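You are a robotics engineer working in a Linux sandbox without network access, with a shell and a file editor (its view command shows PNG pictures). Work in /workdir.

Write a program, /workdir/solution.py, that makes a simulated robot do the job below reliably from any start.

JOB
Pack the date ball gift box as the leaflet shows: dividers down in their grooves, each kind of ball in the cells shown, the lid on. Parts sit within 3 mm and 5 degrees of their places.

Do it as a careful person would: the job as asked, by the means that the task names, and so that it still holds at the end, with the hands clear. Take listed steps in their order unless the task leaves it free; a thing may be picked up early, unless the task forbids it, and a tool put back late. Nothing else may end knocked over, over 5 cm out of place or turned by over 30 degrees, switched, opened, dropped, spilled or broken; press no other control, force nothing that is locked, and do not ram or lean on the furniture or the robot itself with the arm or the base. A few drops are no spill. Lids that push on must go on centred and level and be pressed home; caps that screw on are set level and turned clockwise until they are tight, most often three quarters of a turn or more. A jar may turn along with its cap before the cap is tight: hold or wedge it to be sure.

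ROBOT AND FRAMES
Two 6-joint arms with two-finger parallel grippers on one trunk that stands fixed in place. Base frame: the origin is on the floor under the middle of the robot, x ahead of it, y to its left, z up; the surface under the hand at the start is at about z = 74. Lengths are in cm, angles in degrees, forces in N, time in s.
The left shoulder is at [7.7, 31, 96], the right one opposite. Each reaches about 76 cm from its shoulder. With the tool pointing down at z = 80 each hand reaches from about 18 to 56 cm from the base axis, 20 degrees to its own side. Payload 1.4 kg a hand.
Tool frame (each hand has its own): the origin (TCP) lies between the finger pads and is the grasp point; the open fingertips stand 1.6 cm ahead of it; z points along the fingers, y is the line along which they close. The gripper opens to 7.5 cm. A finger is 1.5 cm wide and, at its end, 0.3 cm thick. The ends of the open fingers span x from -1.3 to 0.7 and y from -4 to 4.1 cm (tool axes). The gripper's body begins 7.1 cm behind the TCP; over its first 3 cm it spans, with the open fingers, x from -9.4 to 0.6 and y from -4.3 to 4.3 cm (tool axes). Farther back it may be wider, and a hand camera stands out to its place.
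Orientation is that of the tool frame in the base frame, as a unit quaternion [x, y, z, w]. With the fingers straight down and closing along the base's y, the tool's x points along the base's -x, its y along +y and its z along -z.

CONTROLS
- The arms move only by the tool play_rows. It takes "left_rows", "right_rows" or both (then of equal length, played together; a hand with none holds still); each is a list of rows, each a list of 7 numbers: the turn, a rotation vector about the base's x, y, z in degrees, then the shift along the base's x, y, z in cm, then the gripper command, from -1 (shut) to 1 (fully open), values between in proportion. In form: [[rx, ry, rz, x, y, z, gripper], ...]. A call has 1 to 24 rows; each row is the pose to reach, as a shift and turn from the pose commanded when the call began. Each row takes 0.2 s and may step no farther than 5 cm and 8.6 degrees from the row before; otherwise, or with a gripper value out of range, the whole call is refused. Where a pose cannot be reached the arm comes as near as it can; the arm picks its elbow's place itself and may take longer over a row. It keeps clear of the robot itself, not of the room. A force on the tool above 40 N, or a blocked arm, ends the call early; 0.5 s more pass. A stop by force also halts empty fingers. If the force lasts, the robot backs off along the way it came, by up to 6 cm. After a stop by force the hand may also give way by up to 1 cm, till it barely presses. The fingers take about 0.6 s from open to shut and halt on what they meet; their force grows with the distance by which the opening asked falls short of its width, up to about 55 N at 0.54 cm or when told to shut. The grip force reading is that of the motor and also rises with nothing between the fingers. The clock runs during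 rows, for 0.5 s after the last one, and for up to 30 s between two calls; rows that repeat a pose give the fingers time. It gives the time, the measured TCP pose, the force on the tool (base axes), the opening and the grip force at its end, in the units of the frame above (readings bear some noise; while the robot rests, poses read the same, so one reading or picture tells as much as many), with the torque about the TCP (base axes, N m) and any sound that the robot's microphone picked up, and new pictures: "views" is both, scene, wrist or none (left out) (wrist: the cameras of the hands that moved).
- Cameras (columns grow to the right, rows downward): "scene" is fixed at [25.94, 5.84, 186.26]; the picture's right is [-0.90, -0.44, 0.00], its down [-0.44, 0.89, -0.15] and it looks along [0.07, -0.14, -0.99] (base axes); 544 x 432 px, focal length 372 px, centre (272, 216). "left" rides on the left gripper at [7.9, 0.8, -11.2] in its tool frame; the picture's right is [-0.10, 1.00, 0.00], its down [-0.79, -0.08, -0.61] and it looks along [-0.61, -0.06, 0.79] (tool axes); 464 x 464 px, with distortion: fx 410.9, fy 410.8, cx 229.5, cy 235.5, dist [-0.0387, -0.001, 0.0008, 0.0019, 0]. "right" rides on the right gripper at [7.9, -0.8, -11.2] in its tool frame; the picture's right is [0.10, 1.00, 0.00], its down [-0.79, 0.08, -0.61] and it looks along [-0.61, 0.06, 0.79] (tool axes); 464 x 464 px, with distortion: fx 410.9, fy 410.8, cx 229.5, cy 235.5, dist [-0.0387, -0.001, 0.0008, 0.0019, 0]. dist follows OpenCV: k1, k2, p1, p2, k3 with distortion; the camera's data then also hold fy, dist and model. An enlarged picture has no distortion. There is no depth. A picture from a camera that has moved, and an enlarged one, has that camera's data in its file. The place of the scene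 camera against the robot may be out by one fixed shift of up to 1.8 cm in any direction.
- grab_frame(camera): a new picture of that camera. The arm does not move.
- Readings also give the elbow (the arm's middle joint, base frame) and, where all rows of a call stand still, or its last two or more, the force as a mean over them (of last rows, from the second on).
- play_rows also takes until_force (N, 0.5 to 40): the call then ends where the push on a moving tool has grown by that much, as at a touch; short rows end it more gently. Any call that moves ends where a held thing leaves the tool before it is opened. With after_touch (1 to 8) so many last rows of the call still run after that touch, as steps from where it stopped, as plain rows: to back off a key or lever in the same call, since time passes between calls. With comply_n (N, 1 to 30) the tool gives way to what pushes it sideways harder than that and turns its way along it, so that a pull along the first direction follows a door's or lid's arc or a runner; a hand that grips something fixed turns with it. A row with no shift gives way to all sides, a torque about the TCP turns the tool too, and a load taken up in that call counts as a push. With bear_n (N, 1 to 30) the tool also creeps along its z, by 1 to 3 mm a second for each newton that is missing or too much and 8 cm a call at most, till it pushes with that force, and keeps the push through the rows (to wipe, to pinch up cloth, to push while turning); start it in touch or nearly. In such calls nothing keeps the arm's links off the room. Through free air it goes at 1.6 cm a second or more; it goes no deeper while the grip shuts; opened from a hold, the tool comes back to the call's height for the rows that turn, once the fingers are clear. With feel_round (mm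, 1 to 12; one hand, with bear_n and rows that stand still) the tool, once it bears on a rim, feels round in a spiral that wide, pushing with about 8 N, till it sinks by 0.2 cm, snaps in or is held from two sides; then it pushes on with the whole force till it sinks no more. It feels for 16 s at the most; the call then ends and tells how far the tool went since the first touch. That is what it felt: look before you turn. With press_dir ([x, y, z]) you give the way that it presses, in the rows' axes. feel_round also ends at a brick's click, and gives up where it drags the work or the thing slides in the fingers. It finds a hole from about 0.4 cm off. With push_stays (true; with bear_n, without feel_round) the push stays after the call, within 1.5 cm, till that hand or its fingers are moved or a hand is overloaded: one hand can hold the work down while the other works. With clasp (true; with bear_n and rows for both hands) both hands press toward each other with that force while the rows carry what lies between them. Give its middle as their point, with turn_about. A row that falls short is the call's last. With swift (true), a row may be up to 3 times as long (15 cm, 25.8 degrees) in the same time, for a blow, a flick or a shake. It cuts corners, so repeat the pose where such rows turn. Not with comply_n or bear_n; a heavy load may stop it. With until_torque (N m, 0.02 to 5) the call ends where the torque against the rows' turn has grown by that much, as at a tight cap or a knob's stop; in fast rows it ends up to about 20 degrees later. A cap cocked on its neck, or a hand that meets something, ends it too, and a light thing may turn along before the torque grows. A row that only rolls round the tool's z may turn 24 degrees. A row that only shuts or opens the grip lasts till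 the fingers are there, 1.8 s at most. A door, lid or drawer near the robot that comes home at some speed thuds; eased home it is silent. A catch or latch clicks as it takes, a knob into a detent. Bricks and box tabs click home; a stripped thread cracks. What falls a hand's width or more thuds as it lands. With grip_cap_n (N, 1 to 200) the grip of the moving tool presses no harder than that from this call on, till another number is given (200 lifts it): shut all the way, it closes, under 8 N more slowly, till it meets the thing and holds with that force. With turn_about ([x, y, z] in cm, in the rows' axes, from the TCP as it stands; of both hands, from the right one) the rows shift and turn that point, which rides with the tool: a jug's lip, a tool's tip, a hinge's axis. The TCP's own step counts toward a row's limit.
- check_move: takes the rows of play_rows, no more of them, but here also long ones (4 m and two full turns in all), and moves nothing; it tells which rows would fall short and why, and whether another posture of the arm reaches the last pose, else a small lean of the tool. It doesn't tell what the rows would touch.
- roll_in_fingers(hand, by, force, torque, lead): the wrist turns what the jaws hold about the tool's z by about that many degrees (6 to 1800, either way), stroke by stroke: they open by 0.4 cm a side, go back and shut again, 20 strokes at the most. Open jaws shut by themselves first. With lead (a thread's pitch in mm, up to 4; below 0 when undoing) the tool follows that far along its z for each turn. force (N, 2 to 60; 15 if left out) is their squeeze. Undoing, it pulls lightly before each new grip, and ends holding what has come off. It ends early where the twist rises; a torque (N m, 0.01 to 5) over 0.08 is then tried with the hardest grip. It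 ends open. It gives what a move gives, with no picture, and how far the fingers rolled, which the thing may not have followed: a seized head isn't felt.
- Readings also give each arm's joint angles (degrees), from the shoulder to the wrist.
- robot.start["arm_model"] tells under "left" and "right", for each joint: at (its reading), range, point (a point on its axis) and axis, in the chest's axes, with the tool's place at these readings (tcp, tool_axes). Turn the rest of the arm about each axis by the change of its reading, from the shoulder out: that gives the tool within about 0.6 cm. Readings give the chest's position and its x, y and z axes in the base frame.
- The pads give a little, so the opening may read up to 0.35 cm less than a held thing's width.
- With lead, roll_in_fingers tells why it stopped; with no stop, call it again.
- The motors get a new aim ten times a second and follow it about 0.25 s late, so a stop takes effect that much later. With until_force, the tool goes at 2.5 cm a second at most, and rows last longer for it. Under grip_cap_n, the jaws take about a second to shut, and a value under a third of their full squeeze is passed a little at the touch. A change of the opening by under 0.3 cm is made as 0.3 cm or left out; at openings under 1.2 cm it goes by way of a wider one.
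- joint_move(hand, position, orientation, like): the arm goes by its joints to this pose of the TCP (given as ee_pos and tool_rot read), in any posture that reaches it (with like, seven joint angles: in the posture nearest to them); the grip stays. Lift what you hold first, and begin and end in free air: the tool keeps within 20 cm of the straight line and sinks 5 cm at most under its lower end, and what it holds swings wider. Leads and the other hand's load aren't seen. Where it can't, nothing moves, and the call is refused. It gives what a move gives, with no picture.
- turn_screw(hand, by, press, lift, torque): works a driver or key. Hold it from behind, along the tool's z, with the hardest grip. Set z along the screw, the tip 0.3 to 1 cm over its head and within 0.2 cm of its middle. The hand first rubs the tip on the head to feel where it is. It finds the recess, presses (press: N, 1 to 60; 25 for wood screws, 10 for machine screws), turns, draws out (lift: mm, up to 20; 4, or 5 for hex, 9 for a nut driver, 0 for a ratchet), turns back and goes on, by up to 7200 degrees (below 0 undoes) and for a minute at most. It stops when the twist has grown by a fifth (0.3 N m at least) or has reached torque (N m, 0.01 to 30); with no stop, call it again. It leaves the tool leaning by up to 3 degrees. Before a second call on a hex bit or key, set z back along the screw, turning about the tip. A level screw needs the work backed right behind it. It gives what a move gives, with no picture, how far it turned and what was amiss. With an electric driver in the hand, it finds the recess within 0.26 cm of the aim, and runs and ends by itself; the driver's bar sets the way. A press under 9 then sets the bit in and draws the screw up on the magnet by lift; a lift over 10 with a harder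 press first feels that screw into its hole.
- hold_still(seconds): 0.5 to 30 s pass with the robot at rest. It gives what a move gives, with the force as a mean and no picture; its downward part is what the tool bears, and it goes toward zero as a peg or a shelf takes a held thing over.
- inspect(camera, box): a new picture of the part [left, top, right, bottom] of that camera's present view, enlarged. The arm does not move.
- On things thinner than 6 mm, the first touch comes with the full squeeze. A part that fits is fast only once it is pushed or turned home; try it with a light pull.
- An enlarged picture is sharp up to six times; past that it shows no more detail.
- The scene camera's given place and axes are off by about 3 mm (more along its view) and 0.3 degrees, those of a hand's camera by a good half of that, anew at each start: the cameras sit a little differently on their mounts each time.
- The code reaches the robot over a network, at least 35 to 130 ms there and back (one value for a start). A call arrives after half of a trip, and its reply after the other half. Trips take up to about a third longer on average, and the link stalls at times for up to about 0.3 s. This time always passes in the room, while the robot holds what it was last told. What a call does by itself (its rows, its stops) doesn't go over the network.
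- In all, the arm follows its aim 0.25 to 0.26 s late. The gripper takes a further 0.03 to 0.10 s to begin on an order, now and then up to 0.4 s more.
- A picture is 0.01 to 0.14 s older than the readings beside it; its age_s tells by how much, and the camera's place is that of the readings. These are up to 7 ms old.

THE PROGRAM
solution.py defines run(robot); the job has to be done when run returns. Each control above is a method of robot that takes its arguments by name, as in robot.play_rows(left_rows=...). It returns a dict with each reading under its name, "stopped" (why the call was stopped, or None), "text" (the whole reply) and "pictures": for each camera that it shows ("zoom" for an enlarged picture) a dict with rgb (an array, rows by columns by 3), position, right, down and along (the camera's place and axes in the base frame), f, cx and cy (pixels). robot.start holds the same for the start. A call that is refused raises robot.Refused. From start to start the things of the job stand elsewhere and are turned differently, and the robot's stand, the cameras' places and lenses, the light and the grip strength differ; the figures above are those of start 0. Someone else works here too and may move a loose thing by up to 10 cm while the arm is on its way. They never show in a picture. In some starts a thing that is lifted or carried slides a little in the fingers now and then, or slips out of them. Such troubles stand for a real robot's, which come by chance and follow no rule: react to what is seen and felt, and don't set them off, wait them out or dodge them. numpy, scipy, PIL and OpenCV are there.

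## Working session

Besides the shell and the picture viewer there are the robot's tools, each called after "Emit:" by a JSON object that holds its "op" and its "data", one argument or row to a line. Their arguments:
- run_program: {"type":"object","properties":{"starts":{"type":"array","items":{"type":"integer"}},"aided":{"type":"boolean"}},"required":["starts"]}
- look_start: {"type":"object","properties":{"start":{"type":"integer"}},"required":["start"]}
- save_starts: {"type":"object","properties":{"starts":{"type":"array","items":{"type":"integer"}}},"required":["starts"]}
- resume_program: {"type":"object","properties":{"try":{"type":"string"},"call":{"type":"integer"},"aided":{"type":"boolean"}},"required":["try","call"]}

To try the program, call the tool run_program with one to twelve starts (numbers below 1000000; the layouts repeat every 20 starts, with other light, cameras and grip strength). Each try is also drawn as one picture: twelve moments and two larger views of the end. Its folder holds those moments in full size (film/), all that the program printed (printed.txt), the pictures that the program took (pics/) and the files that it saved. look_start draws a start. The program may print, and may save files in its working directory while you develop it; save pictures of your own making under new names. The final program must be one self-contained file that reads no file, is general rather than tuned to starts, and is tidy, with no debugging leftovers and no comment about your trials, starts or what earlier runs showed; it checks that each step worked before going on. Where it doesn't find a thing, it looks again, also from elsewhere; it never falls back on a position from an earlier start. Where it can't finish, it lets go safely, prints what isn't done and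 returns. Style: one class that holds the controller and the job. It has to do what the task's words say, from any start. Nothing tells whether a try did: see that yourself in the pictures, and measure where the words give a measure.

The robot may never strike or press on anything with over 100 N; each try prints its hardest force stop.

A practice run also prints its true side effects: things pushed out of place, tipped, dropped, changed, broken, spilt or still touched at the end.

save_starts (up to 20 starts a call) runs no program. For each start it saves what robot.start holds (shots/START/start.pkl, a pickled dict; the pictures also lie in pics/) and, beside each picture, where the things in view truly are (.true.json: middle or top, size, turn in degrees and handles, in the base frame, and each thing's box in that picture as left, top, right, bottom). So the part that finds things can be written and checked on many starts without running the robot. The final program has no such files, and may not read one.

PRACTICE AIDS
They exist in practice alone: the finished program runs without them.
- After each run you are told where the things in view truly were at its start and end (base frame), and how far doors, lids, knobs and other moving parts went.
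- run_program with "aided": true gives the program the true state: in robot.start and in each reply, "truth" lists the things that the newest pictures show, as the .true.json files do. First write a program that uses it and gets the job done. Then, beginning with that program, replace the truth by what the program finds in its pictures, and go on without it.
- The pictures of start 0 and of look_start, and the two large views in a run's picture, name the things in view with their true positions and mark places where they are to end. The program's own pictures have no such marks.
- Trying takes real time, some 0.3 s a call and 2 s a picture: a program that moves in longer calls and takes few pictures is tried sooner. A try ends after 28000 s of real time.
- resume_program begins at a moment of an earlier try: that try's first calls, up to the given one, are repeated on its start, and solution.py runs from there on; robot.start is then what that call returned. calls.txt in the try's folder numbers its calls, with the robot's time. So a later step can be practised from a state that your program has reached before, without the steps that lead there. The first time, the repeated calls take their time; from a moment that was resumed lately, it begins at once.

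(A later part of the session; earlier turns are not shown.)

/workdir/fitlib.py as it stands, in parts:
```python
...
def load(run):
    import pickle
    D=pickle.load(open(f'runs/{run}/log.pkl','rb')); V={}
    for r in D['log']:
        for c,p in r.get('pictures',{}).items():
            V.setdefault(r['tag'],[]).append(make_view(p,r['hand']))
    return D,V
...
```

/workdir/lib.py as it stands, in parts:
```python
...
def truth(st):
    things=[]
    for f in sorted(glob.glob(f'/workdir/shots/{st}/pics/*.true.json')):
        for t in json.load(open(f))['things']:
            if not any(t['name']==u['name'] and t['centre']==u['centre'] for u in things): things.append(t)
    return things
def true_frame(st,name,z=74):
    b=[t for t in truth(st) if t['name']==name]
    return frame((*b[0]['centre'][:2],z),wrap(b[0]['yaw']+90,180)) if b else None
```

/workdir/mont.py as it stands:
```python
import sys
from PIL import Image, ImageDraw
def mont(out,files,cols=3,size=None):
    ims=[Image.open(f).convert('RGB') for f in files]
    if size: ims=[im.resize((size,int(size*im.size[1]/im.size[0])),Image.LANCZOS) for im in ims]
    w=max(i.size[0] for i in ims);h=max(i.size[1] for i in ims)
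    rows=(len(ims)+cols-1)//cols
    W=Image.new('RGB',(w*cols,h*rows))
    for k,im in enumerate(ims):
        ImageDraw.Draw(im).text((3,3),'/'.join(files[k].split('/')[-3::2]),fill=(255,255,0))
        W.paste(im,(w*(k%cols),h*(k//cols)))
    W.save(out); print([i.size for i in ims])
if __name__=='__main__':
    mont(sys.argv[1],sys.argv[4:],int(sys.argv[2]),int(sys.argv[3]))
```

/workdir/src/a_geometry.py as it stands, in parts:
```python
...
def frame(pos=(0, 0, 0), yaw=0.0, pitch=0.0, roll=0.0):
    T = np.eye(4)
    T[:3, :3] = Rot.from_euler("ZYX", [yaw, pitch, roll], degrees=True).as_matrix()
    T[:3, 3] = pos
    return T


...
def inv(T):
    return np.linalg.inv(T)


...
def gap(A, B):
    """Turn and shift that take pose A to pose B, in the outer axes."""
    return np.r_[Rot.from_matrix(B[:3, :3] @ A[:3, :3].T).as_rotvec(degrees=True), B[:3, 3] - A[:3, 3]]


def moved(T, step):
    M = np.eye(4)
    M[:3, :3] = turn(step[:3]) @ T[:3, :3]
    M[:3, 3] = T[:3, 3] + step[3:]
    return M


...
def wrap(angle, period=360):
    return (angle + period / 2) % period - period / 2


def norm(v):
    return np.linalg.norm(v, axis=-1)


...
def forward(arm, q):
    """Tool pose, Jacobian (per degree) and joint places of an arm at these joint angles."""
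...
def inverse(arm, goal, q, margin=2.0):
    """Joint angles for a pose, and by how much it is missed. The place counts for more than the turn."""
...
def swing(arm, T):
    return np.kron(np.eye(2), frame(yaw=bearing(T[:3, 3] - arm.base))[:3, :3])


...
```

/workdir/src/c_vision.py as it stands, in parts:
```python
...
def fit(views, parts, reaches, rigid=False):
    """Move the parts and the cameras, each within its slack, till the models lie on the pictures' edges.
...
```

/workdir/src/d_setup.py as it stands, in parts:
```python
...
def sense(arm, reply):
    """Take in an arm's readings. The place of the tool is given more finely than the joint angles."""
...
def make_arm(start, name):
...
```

```bash
cd /workdir && sed -n 177,300p runs/015_start6/dev.txt | grep -v '^ fit' | cut -c1-150 | sed 's/  */ /g'
```

```text
align 4.51 [-1.26 -0.84 0.19 -1.26 -0.78 -0.19]
 r c168 dq[-0.43 3.81 0. -3.05 0. 0. ] err[ 0.07 -0.25 0.26 -0.1 -0.13 -0.1 ] xyz[-0.09 0.03 0.08] F [-1.2 0. 1. ]
align 0.77 [-0.34 -0. 0.01 -0.35 0.08 -0.01]
 r c171 dq[-0.37 0.1 0. -0.42 0. 0.15] err[ 0.21 0.14 -0.09 0.33 0.06 0.12] xyz[-0.19 0.04 -0.05] F [-2. -1.4 0.9]
align 0.56 [-0.19 -0.02 -0. -0.19 -0.01 0. ]
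 r c174 dq[ 0. -0.12 0. -0.3 0.35 0. ] err[ 0.09 0.14 -0.04 -0.27 0.07 -0.01] xyz[ 0.05 0.09 -0.1 ] F [ 1. -0.1 0.3]
align 0.48 [ 0.09 0.06 -0.05 0.09 0.04 0.05]
 r c177 dq[ 0. -0.17 0. 0.21 0. 0. ] err[ 0.11 0.18 0.1 0.09 -0.07 0. ] xyz[-0.18 -0.01 -0.15] F [-1. -1.4 0.4]
align 0.39 [-0.04 -0.06 -0.03 -0.04 -0.1 0.03]
 r c180 dq[0. 1.05 0. 0. 0. 0. ] err[ 0.07 -0.52 -0.01 -0.1 0.03 -0.02] xyz[0.13 0.15 0.35] F [-2.7 -1.8 1.6]
landed [-0.06 -0.07 -0.08 -0.06 -0.1 -0.03]
 r c183 dq[ 0. -0.74 0. 0. 0. 0. ] err[ 0.01 0.66 -0.02 -0.02 -0.09 0.02] xyz[-0.15 -0.07 -0.44] F [-0.8 -1.2 -1.1]
align -0.05 [-0.04 -0.06 -0.04 -0.04 -0.09 0.04]
 r c186 dq[ 0. -0.82 0. 0. 0. 0. ] err[-0.01 0.39 0.03 -0.18 -0.06 -0.01] xyz[-0.04 -0.02 -0.28] F [-0.3 0.6 -0.2]
align 0.33 [-0.01 -0.03 -0.04 -0.01 -0.08 0.04]
 r c189 dq[0. 0.99 0. 0. 0. 0. ] err[ 0.09 -0.43 -0.19 0.24 0.06 -0.02] xyz[0.08 0.11 0.36] F [-2.1 -0.6 0.5]
landed [-0.06 -0.07 -0.08 -0.06 -0.11 -0.02]
 r c192 dq[ 0. -0.74 0. 0. 0. 0. ] err[-0.03 0.12 -0.04 0.02 -0.06 -0.02] xyz[-0.01 -0.01 -0.06] F [-1.3 0.4 0. ]
align 0.52 [-0.04 -0.07 -0.02 -0.04 -0.12 0.02]
 r c195 dq[ 0. -0.14 0. -0.22 -0.14 -0.29] err[ 0.07 0.12 0.02 0.03 0.07 -0.1 ] xyz[-0.06 -0.02 -0.09] F [-2. -0.4 1. ]
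align 0.53 [ 0. -0.08 -0.04 0. -0.04 0.04]
 r c198 dq[0. 1.19 0. 0. 0. 0. ] err[ 0.11 -0.47 -0.06 0.1 0.15 0.03] xyz[0.08 0.11 0.34] F [-3. -0.9 0.8]
landed [-0.04 -0.11 -0.11 -0.04 -0.05 -0.04]
 r c201 dq[ 0. -0.73 0. 0. 0. 0. ] err[-0.03 0.56 0. 0.04 -0.08 -0.02] xyz[-0.13 -0.1 -0.37] F [-1.5 -1.9 -0.9]
align -0.05 [-0.05 -0.09 -0.04 -0.05 -0.01 0.04]
 r c204 dq[ 0. -0.78 0. 0. 0. 0.53] err[ 0.08 0.29 0.07 -0.14 -0.01 0.21] xyz[-0.09 0.03 -0.22] F [1.7 0.6 0.2]
align 0.33 [-0.05 -0.04 -0.03 -0.05 -0.09 0.03]
 r c207 dq[0. 1. 0. 0. 0. 0.] err[ 0.01 -0.86 0.19 -0.02 0.01 -0.01] xyz[0.11 0.08 0.52] F [-0.2 -1.4 1.4]
landed [-0.1 -0.1 0.09 -0.1 -0.13 0.16]
 r c210 dq[ 0. -0.74 0. 0. 0. 0. ] err[ 0.05 0.48 -0.03 -0. 0.04 0.05] xyz[-0.11 -0.04 -0.32] F [ 2.1 1. -0.8]
align 0.36 [-0.15 -0.15 -0.03 -0.15 -0.18 0.03]
 r c213 dq[ 0. -0.31 0. -0.46 0. 0. ] err[-0.02 0.16 -0.1 0.04 -0.02 0.04] xyz[ 0.01 -0. -0.07] F [0.2 1.1 0.4]
align 0.54 [ 0.03 -0.01 -0.05 0.03 -0.04 0.05]
 r c216 dq[0. 1.2 0. 0. 0. 0. ] err[ 0.04 -0.84 -0. 0.01 0.03 0.05] xyz[0.18 0.15 0.57] F [-1.6 -1.3 0.6]
landed [0.09 0.04 0.1 0.09 0.01 0.23]
 r c219 dq[ 0. -0.73 0. 0. 0. 0. ] err[ 0.01 0.57 0.05 -0.09 -0. -0.02] xyz[-0.12 -0.08 -0.41] F [ 1.1 0.4 -1.3]
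align 0.25 [ 0.04 -0.03 -0.04 0.04 -0.09 0.04]
 r c222 dq[ 0. -0.43 0. 0. -0.24 -0.3 ] err[ 0.03 0.41 -0.05 -0.04 0.04 0.07] xyz[-0.06 -0.03 -0.27] F [ 2.7 1.6 -0.6]
align 0.29 [ 0.01 -0.03 -0.03 0.01 -0.06 0.03]
 r c225 dq[0. 0.96 0. 0. 0. 0. ] err[-0.01 -0.89 -0.06 0.04 0.04 -0.01] xyz[0.23 0.15 0.62] F [-1.8 -1.2 0.7]
landed [ 0.08 0.02 0.14 0.08 -0.02 0.22]
 r c228 dq[ 0. -0.74 0. 0. 0. 0. ] err[-0.06 0.33 -0.01 -0.02 -0.03 -0.02] xyz[-0.04 -0.07 -0.22] F [-0.5 1.3 -0.8]
align 0.59 [ 0.04 -0.07 -0.03 0.04 -0.1 0.03]
 r c231 dq[ 0. -0.12 0. 0. -0.28 -0.11] err[-0.01 0.15 -0.02 -0.01 -0.02 -0.15] xyz[-0.02 -0.03 -0.1 ] F [-0.5 -0.1 -0.2]
align 0.63 [-0.02 -0.06 -0.02 -0.02 -0.04 0.02]
 r c234 dq[0. 1.29 0. 0. 0. 0. ] err[-0. -1.23 -0.1 0.24 0.06 0.03] xyz[0.25 0.17 0.88] F [0.4 1.3 1.2]
landed [0.05 0.01 0.45 0.05 0.05 0.54]
 r c237 dq[ 0. -0.73 0. 0. 0. 0. ] err[-0.03 0.26 -0.06 0.07 -0.01 0.01] xyz[-0.04 -0.05 -0.15] F [ 0.6 1.1 -0.5]
align 1.12 [-0.11 -0.17 -0.01 -0.11 -0.12 0.01]
 r c240 dq[ 0. 0.45 0. -0.35 0. 0.35] err[ 0.1 -0.41 0.02 0.4 0.07 -0.09] xyz[-0.09 -0.01 0.28] F [-2.2 -1.1 0.4]
align 1.14 [-0.16 -0.21 0. -0.16 -0.18 -0. ]
 r c243 dq[ 0. 0.47 0. -0.5 0. 0.25] err[ 0.02 -0.42 -0.09 0.16 -0.04 -0.15] xyz[0.06 0.07 0.33] F [-1.3 -1.3 0.7]
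align 1.1 [-0.01 -0.07 -0.03 -0.01 -0.05 0.03]
 r c246 dq[0. 1.76 0. 0. 0. 0. ] err[-0.04 -0.79 0.02 0. -0.04 0.02] xyz[0.18 0.11 0.53] F [-0.1 0.2 1.7]
landed [ 0.02 -0.04 0.06 0.02 -0.04 0.11]
 r c249 dq[ 0. -0.73 0. 0. 0. 0. ] err[-0. 0.57 0.19 -0.26 -0. 0.15] xyz[-0.13 -0.09 -0.47] F [ 2. 1.2 -0.6]
again
 r c252 dq[ 0. -2.24 -2.17 4.41 0. 0. ] err[-0.04 0.54 0.13 -0.23 -0.05 -0.03] xyz[-0.08 -0.08 -0.42] F [ 0.3 0.3 -1.6]
align 2.88 [-0.64 -0.71 0.17 -0.64 -0.76 -0.17]
 r c255 dq[ 0. 2.16 0. -2.04 -0.25 -0.27] err[-0.01 -0.56 0.09 -0.17 -0.14 -0.06] xyz[0.11 0.12 0.35] F [-2.6 -1.2 -0.3]
align 1.27 [-0.08 -0.09 0.08 -0.08 -0.09 -0.08]
 r c258 dq[ 0. 0.6 0. -0.26 0. 0. ] err[-0. -0.38 -0.03 -0.07 0.04 0.07] xyz[0.13 0.08 0.27] F [-2.2 -0.7 0.9]
align 1.03 [ 0.04 0.01 0.06 0.04 -0.02 -0.06]
 r c261 dq[0. 1.68 0. 0. 0. 0. ] err[ 0.05 -0.75 -0.1 0.11 -0.02 -0.01] xyz[0.16 0.17 0.55] F [1.3 0.7 3.6]
landed [0.09 0.06 0.16 0.09 0. 0.08]
 r c264 dq[ 0. -0.73 0. 0. 0. 0. ] err[ 0.01 0.62 -0.09 0.18 -0. 0.02] xyz[-0.16 -0.11 -0.38] F [-1. -1. 0.5]
align 0.21 [ 0.1 -0.04 0.05 0.1 -0.1 -0.05]
 r c267 dq[ 0. -0.44 0. 0. -0.38 -0.35] err[-0.1 0.45 -0.19 0.14 -0.23 0.19] xyz[-0.04 -0.03 -0.22] F [ 2.2 1. -0.2]
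align 0.31 [-0.02 0.02 0.09 -0.02 -0.03 -0.09]
 r c270 dq[0. 0.98 0. 0. 0. 0. ] err[ 0.09 -0.56 -0.04 0.06 0.09 0.06] xyz[0.1 0.13 0.39] F [-1. -0.8 0.5]
landed [-0.06 -0.02 0.07 -0.06 -0.05 -0.12]
 r c273 dq[ 0. -0.73 0. 0. 0. 0. ] err[ 0.02 0.61 -0.13 0.15 -0.01 0.02] xyz[-0.13 -0.08 -0.36] F [ 2.3 0.7 -0.4]
align 0.06 [-0.08 -0.04 0.1 -0.08 -0.07 -0.1 ]
 r c276 dq[ 0. -0.62 0. -0.21 0. -0.23] err[ 0.02 0.29 -0.09 0.3 0.01 0.07] xyz[-0.13 -0.08 -0.15] F [-1.3 -1.4 -0.5]
align 0.43 [-0.09 -0.08 0.1 -0.09 -0.09 -0.1 ]
 r c279 dq[ 0. -0.24 0. -0.27 0. 0. ] err[-0.02 0.21 0.04 -0.61 -0.05 0.03] xyz[ 0.14 0.11 -0.18] F [ 1.5 1.6 -0.1]
align 0.34 [ 0.19 0.15 0.06 0.19 0.14 -0.06]
 r c282 dq[ 0. -0.31 0. 0.48 0. 0. ] err[-0. 0.01 0.14 0.29 -0.01 0.03] xyz[-0.17 -0.12 -0.04] F [ 0.5 0.2 -0.2]
align 0.61 [-0.11 -0.13 0.1 -0.11 -0.14 -0.1 ]
 r c285 dq[ 0. -0.07 0. -0.36 0. 0. ] err[ 0.04 0.09 -0.13 0.07 -0.03 0.08] xyz[-0.01 0.05 -0.01] F [-2.3 -2. -0.4]
align 0.65 [-0.03 -0.07 0.09 -0.04 -0.07 -0.09]
 r c288 dq[0. 1.31 0. 0. 0. 0. ] err[-0.02 -0.92 0.23 -0.1 -0.03 0.04] xyz[0.14 0.09 0.54] F [-1.1 -0.5 1.1]
```

```bash
cd /workdir && cat > an11.py <<'E'
from lib import *
import re
from scipy.optimize import least_squares
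def data(run):
    st=int(run.split('start')[1]); log=pickle.load(open(run+'/log.pkl','rb')); txt=open(run+'/dev.txt').read()
    start=pickle.load(open(f'shots/{st}/start.pkl','rb')); arms={n:make_arm(start,n) for n in ('left','right')}
    T={'box':true_frame(st,'wooden gift box')}
    l=[t for t in truth(st) if t['name']=='long divider'][0]; T['rack']=frame((*l['centre'][:2],74),wrap(l['yaw'],180))
    out={'left':[],'right':[]}
    for m in re.finditer(r' fit(\d+) c(\d+) \S+ (\w+):(\d+)/([\d.]+)',txt):
        n,c,name,found,share=int(m[1]),int(m[2]),m[3],int(m[4]),float(m[5])
        if share<(0.75 if name=='box' else 0.62) or found<60: continue
        r=[x[2] for x in log[:c] if 'left_ee_pos' in x[2]][-1]
        views,parts,reaches,a,k=pickle.load(open(f'{run}/fit{n:03d}.pkl','rb'))
        todo=[]
        for v in views:
            v.rgb=v.rgb.astype(np.float32); arm=arms[v.eye.name]; sense(arm,r)
            if not any(np.abs(arm.q-o[0]).max()<4 for o in out[arm.name]): todo.append((v,arm))
        if not todo: continue
        fit(views,parts,reaches,*a,**k)
        for v,arm in todo: out[arm.name].append((arm.q,T[name]@inv(parts[0].local)@v.eye.local,name))
    return arms,out
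allD={}
for run in ('runs/014_start2','runs/015_start6','runs/015_start0','runs/015_start11'):
    arms,out=data(run); allD[run]=(arms,out)
    for name,D in out.items():
        if len(D)<3: continue
        arm=arms[name]
        def res(x): return np.concatenate([gap(forward(arm,q+x[:6])[0]@moved(np.eye(4),x[6:]),T)*[1,1,1,2,2,2] for q,T,_ in D]+[x[:6]*0.05,x[6:]*[1,1,1,1.5,1.5,1.5]])
        x=least_squares(res,np.zeros(12)).x
        print(run,name,'dq',x[:6],'mount',x[6:])
        for (q,T,n),r in zip(D,res(x)[:-12].reshape(-1,6)):
            R=forward(arm,q)[0]
            print('  ',n,np.round(q),'swing',swing(arm,R).T@gap(R,T),'res',r/[1,1,1,2,2,2])
pickle.dump(allD,open('v/bias.pkl','wb'))
E
python3 an11.py | sed 's/  */ /g'
```

```text
runs/014_start2 left dq [ 1.13 -1.27 1.22 -2.74 0.93 -0.49] mount [-0.2 -0.02 0.03 0.21 -0.17 -0.16]
 box [ 47. -26. 138. 36. 100. 15.] swing [ 0.98 -2.66 -1.11 0.29 -0.57 0.43] res [ 0.05 0.08 -0.18 -0.11 -0.04 0.16]
 box [ 32. 4. 114. 37. 68. -35.] swing [ 1.55 -3.1 -1.26 0.23 -0.4 0.22] res [-0.01 -0.16 -0.22 -0.05 -0.06 -0.14]
 box [ 24. 0. 117. 42. 64. -43.] swing [ 1.53 -3.04 -0.6 0.2 -0.1 0.26] res [-0.05 -0.05 0.49 0.03 0.13 -0.01]
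runs/014_start2 right dq [ 0.62 0.77 -1.63 0.97 1.74 -2.51] mount [ 0.12 0.3 0. 0.03 -0.04 0.29]
 box [49. 27. 74. 73. 97. 49.] swing [-1.82 0.95 2.76 -0.09 -0.47 -0.21] res [-0.13 0.1 -0.13 0.05 -0.25 -0.1 ]
 rack [ 4. 5. 102. 63. 89. 7.] swing [-1.94 0.25 2.98 -0.09 -0.3 -0.25] res [ 0.3 -0.19 0.2 -0.42 0.09 -0.29]
 box [ 45. 48. 72. 59. 89. -38.] swing [-2.22 0.28 2.92 0.46 -0.33 -0.1 ] res [-0.23 -0.02 -0.2 0.08 -0.09 0.01]
 box [ 44. 53. 72. 57. 87. -39.] swing [-1.99 0.05 3.12 0.57 -0.2 -0.12] res [-0.04 -0.08 -0.11 0.07 0.09 0.05]
 box [ 44. 50. 69. 64. 87. -39.] swing [-1.86 0.17 3.02 0.73 -0.19 -0.26] res [-0.05 0.09 -0.22 0.2 0.22 -0.12]
 box [32. 33. 99. 48. 88. 39.] swing [-1.65 0.61 2.86 0.06 -0.29 -0.22] res [-0.1 0.05 -0.28 -0.12 -0.08 0.03]
 box [32. 38. 99. 44. 88. 39.] swing [-1.5 0.47 3.07 0.14 -0.18 -0.21] res [ 0.08 0.02 -0.08 -0.12 0.05 0.07]
 box [37. 39. 89. 52. 88. 45.] swing [-1.72 0.69 3.44 0.4 -0.32 -0.25] res [-0.24 0.03 0.3 0.23 0.12 0.02]
 box [37. 43. 89. 49. 88. 45.] swing [-1.52 0.49 3.72 0.55 -0.14 -0.22] res [-0. -0.01 0.54 0.23 0.35 0.07]
runs/015_start6 right dq [-0.79 0.52 -0.59 1.07 -0.63 -2.72] mount [-0.01 0.5 0.02 -0.09 -0.14 0.06]
 box [ 48. 5. 103. 67. 97. 47.] swing [ 0.68 1.79 2.06 -0.52 -0.54 -0.14] res [-0.24 0. 0.13 -0.06 -0.14 -0.13]
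 rack [ 12. -3. 110. 62. 92. 11.] swing [ 0.67 1.22 1.93 -0.22 -0.28 -0.16] res [ 0.48 -0.27 -0.05 -0.12 0.23 -0.16]
 box [ 47. 63. 46. 70. 91. -35.] swing [ 0.15 1.76 1.89 -0.06 -0.8 -0.28] res [-0.3 0.15 -0.01 0.05 -0.09 -0.07]
 box [ 47. 67. 42. 71. 89. -35.] swing [ 0.46 1.52 1.97 0.02 -0.72 -0.27] res [-0.02 0.18 0.07 0.06 0.04 -0.05]
 box [ 47. 68. 38. 75. 88. -35.] swing [ 0.34 1.46 1.99 0.03 -0.72 -0.29] res [-0.1 0.08 0.08 0.08 0.05 -0.07]
 box [ 47. 72. 37. 74. 88. -35.] swing [ 0.27 1.33 1.85 0.11 -0.82 0.14] res [-0.13 -0.14 -0.03 0.22 0.04 0.36]
 box [ 47. 71. 27. 84. 89. -35.] swing [ 0.47 1.42 1.82 0.13 -0.74 -0.29] res [ 0.01 0.08 -0.07 0.17 0.11 -0.07]
 box [37. 40. 84. 53. 91. 45.] swing [ 0.88 1.65 1.84 -0.29 -0.6 -0.08] res [-0.29 0.16 -0.09 0.06 0.13 0.04]
 box [37. 45. 84. 50. 91. 45.] swing [ 0.98 1.53 1.92 -0.24 -0.52 -0.06] res [-0.18 0.09 0.02 0.05 0.23 0.06]
runs/015_start0 right dq [ 0.8 0.31 -0.18 -0.17 1.84 1.23] mount [-0.11 0.06 0.02 -0.17 -0.13 0.1 ]
 box [27. 11. 95. 66. 94. 27.] swing [-1.73 -0.05 -0.71 0.29 -0.4 -0.13] res [-0.22 -0.04 -0.03 0.09 -0.16 0.04]
 rack [-29. 11. 95. 66. 84. -30.] swing [-1.1 0.29 -0.41 0.23 0.21 -0.29] res [ 0.49 -0.12 0.26 0.03 0.25 -0.16]
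 box [ 26. 35. 96. 49. 89. -71.] swing [-1.98 -0.16 -0.6 0.12 0.13 -0.05] res [-0.09 -0.11 -0.14 -0.09 -0.08 0.05]
 box [ 25. 40. 96. 46. 89. -71.] swing [-2.01 -0.19 -0.37 0.19 0.24 -0.04] res [-0.09 -0.12 0.05 -0.06 0.06 0.06]
 box [ 25. 37. 92. 54. 89. -71.] swing [-1.93 -0.08 -0.49 0.53 0.09 -0.14] res [-0.03 0.01 -0.11 0.31 0.03 -0.03]
```

```bash
cd /workdir && cat > an12.py <<'E'
from lib import *
allD=pickle.load(open('v/bias.pkl','rb'))
for run,(arms,out) in allD.items():
    for name,D in out.items():
        arm=arms[name]; E=[]
        for q,T,_ in D:
            R=forward(arm,q)[0]; b=swing(arm,R).T@gap(R,T); dq=inverse(arm,T,q,-9)[0]-q
            for q2,T2,_ in D:
                if np.abs(q-q2).max()<20: continue
                R2=forward(arm,q2)[0]
                e=[gap(P,T2) for P in (moved(R2,swing(arm,R2)@b),forward(arm,q2+dq)[0])]
                E.append([norm(e[0][:3]),norm(e[0][3:5]),e[0][5],norm(e[1][:3]),norm(e[1][3:5]),e[1][5]])
        if E: print(run,name,len(E),np.sqrt((np.array(E)**2).mean(0)),np.abs(E).max(0))
E
python3 an12.py
```

```text
runs/014_start2 left 4 [0.79 0.36 0.19 0.87 0.55 0.35] [0.84 0.47 0.2  1.19 0.71 0.46]
runs/014_start2 right 54 [0.72 0.49 0.08 0.58 0.48 0.21] [1.1  0.87 0.15 0.92 0.92 0.71]
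runs/015_start6 left 2 [1.11 0.01 0.41 0.85 0.41 0.52] [1.11 0.01 0.41 0.98 0.47 0.53]
runs/015_start6 right 50 [0.55 0.46 0.18 0.67 1.15 0.83] [0.86 0.7  0.3  1.09 3.52 3.35]
runs/015_start0 right 14 [0.75 0.47 0.16 0.58 0.46 0.19] [1.03 0.65 0.25 0.82 0.62 0.33]
runs/015_start11 right 2 [1.02 0.31 0.06 1.09 0.2  0.05] [1.02 0.31 0.06 1.1  0.21 0.05]
```

```bash
cd /workdir && cat > t3.py <<'E'
from lib import *
ims=[]
for st in (0,2,3,7):
    log=pickle.load(open(f'runs/006_start{st}/log.pkl','rb'))
    if st==0: print(type(log), (list(log.keys()) if isinstance(log,dict) else [(l[0],type(l[1])) for l in log]))
E
python3 t3.py; ls runs/006_start0 runs/006_start0/pics | head -40; python3 mont.py v/m.png 5 300 shots/{0..19}/pics/000_scene.png >/dev/null
```

```text
<class 'dict'> ['start', 'log']
runs/006_start0:
calls.txt
film
film.png
log.pkl
pics
printed.txt
solution.py

runs/006_start0/pics:
000_left.json
000_left.png
000_right.json
000_right.png
000_scene.json
000_scene.png
002_scene.json
002_scene.png
003_left.json
003_left.png
005_left.json
005_left.png
006_left.json
006_left.png
008_left.json
008_left.png
010_right.json
010_right.png
012_right.json
012_right.png
013_right.json
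013_right.png
015_right.json
015_right.png
016_right.json
016_right.png
018_right.json
018_right.png
020_right.json
020_right.png
```

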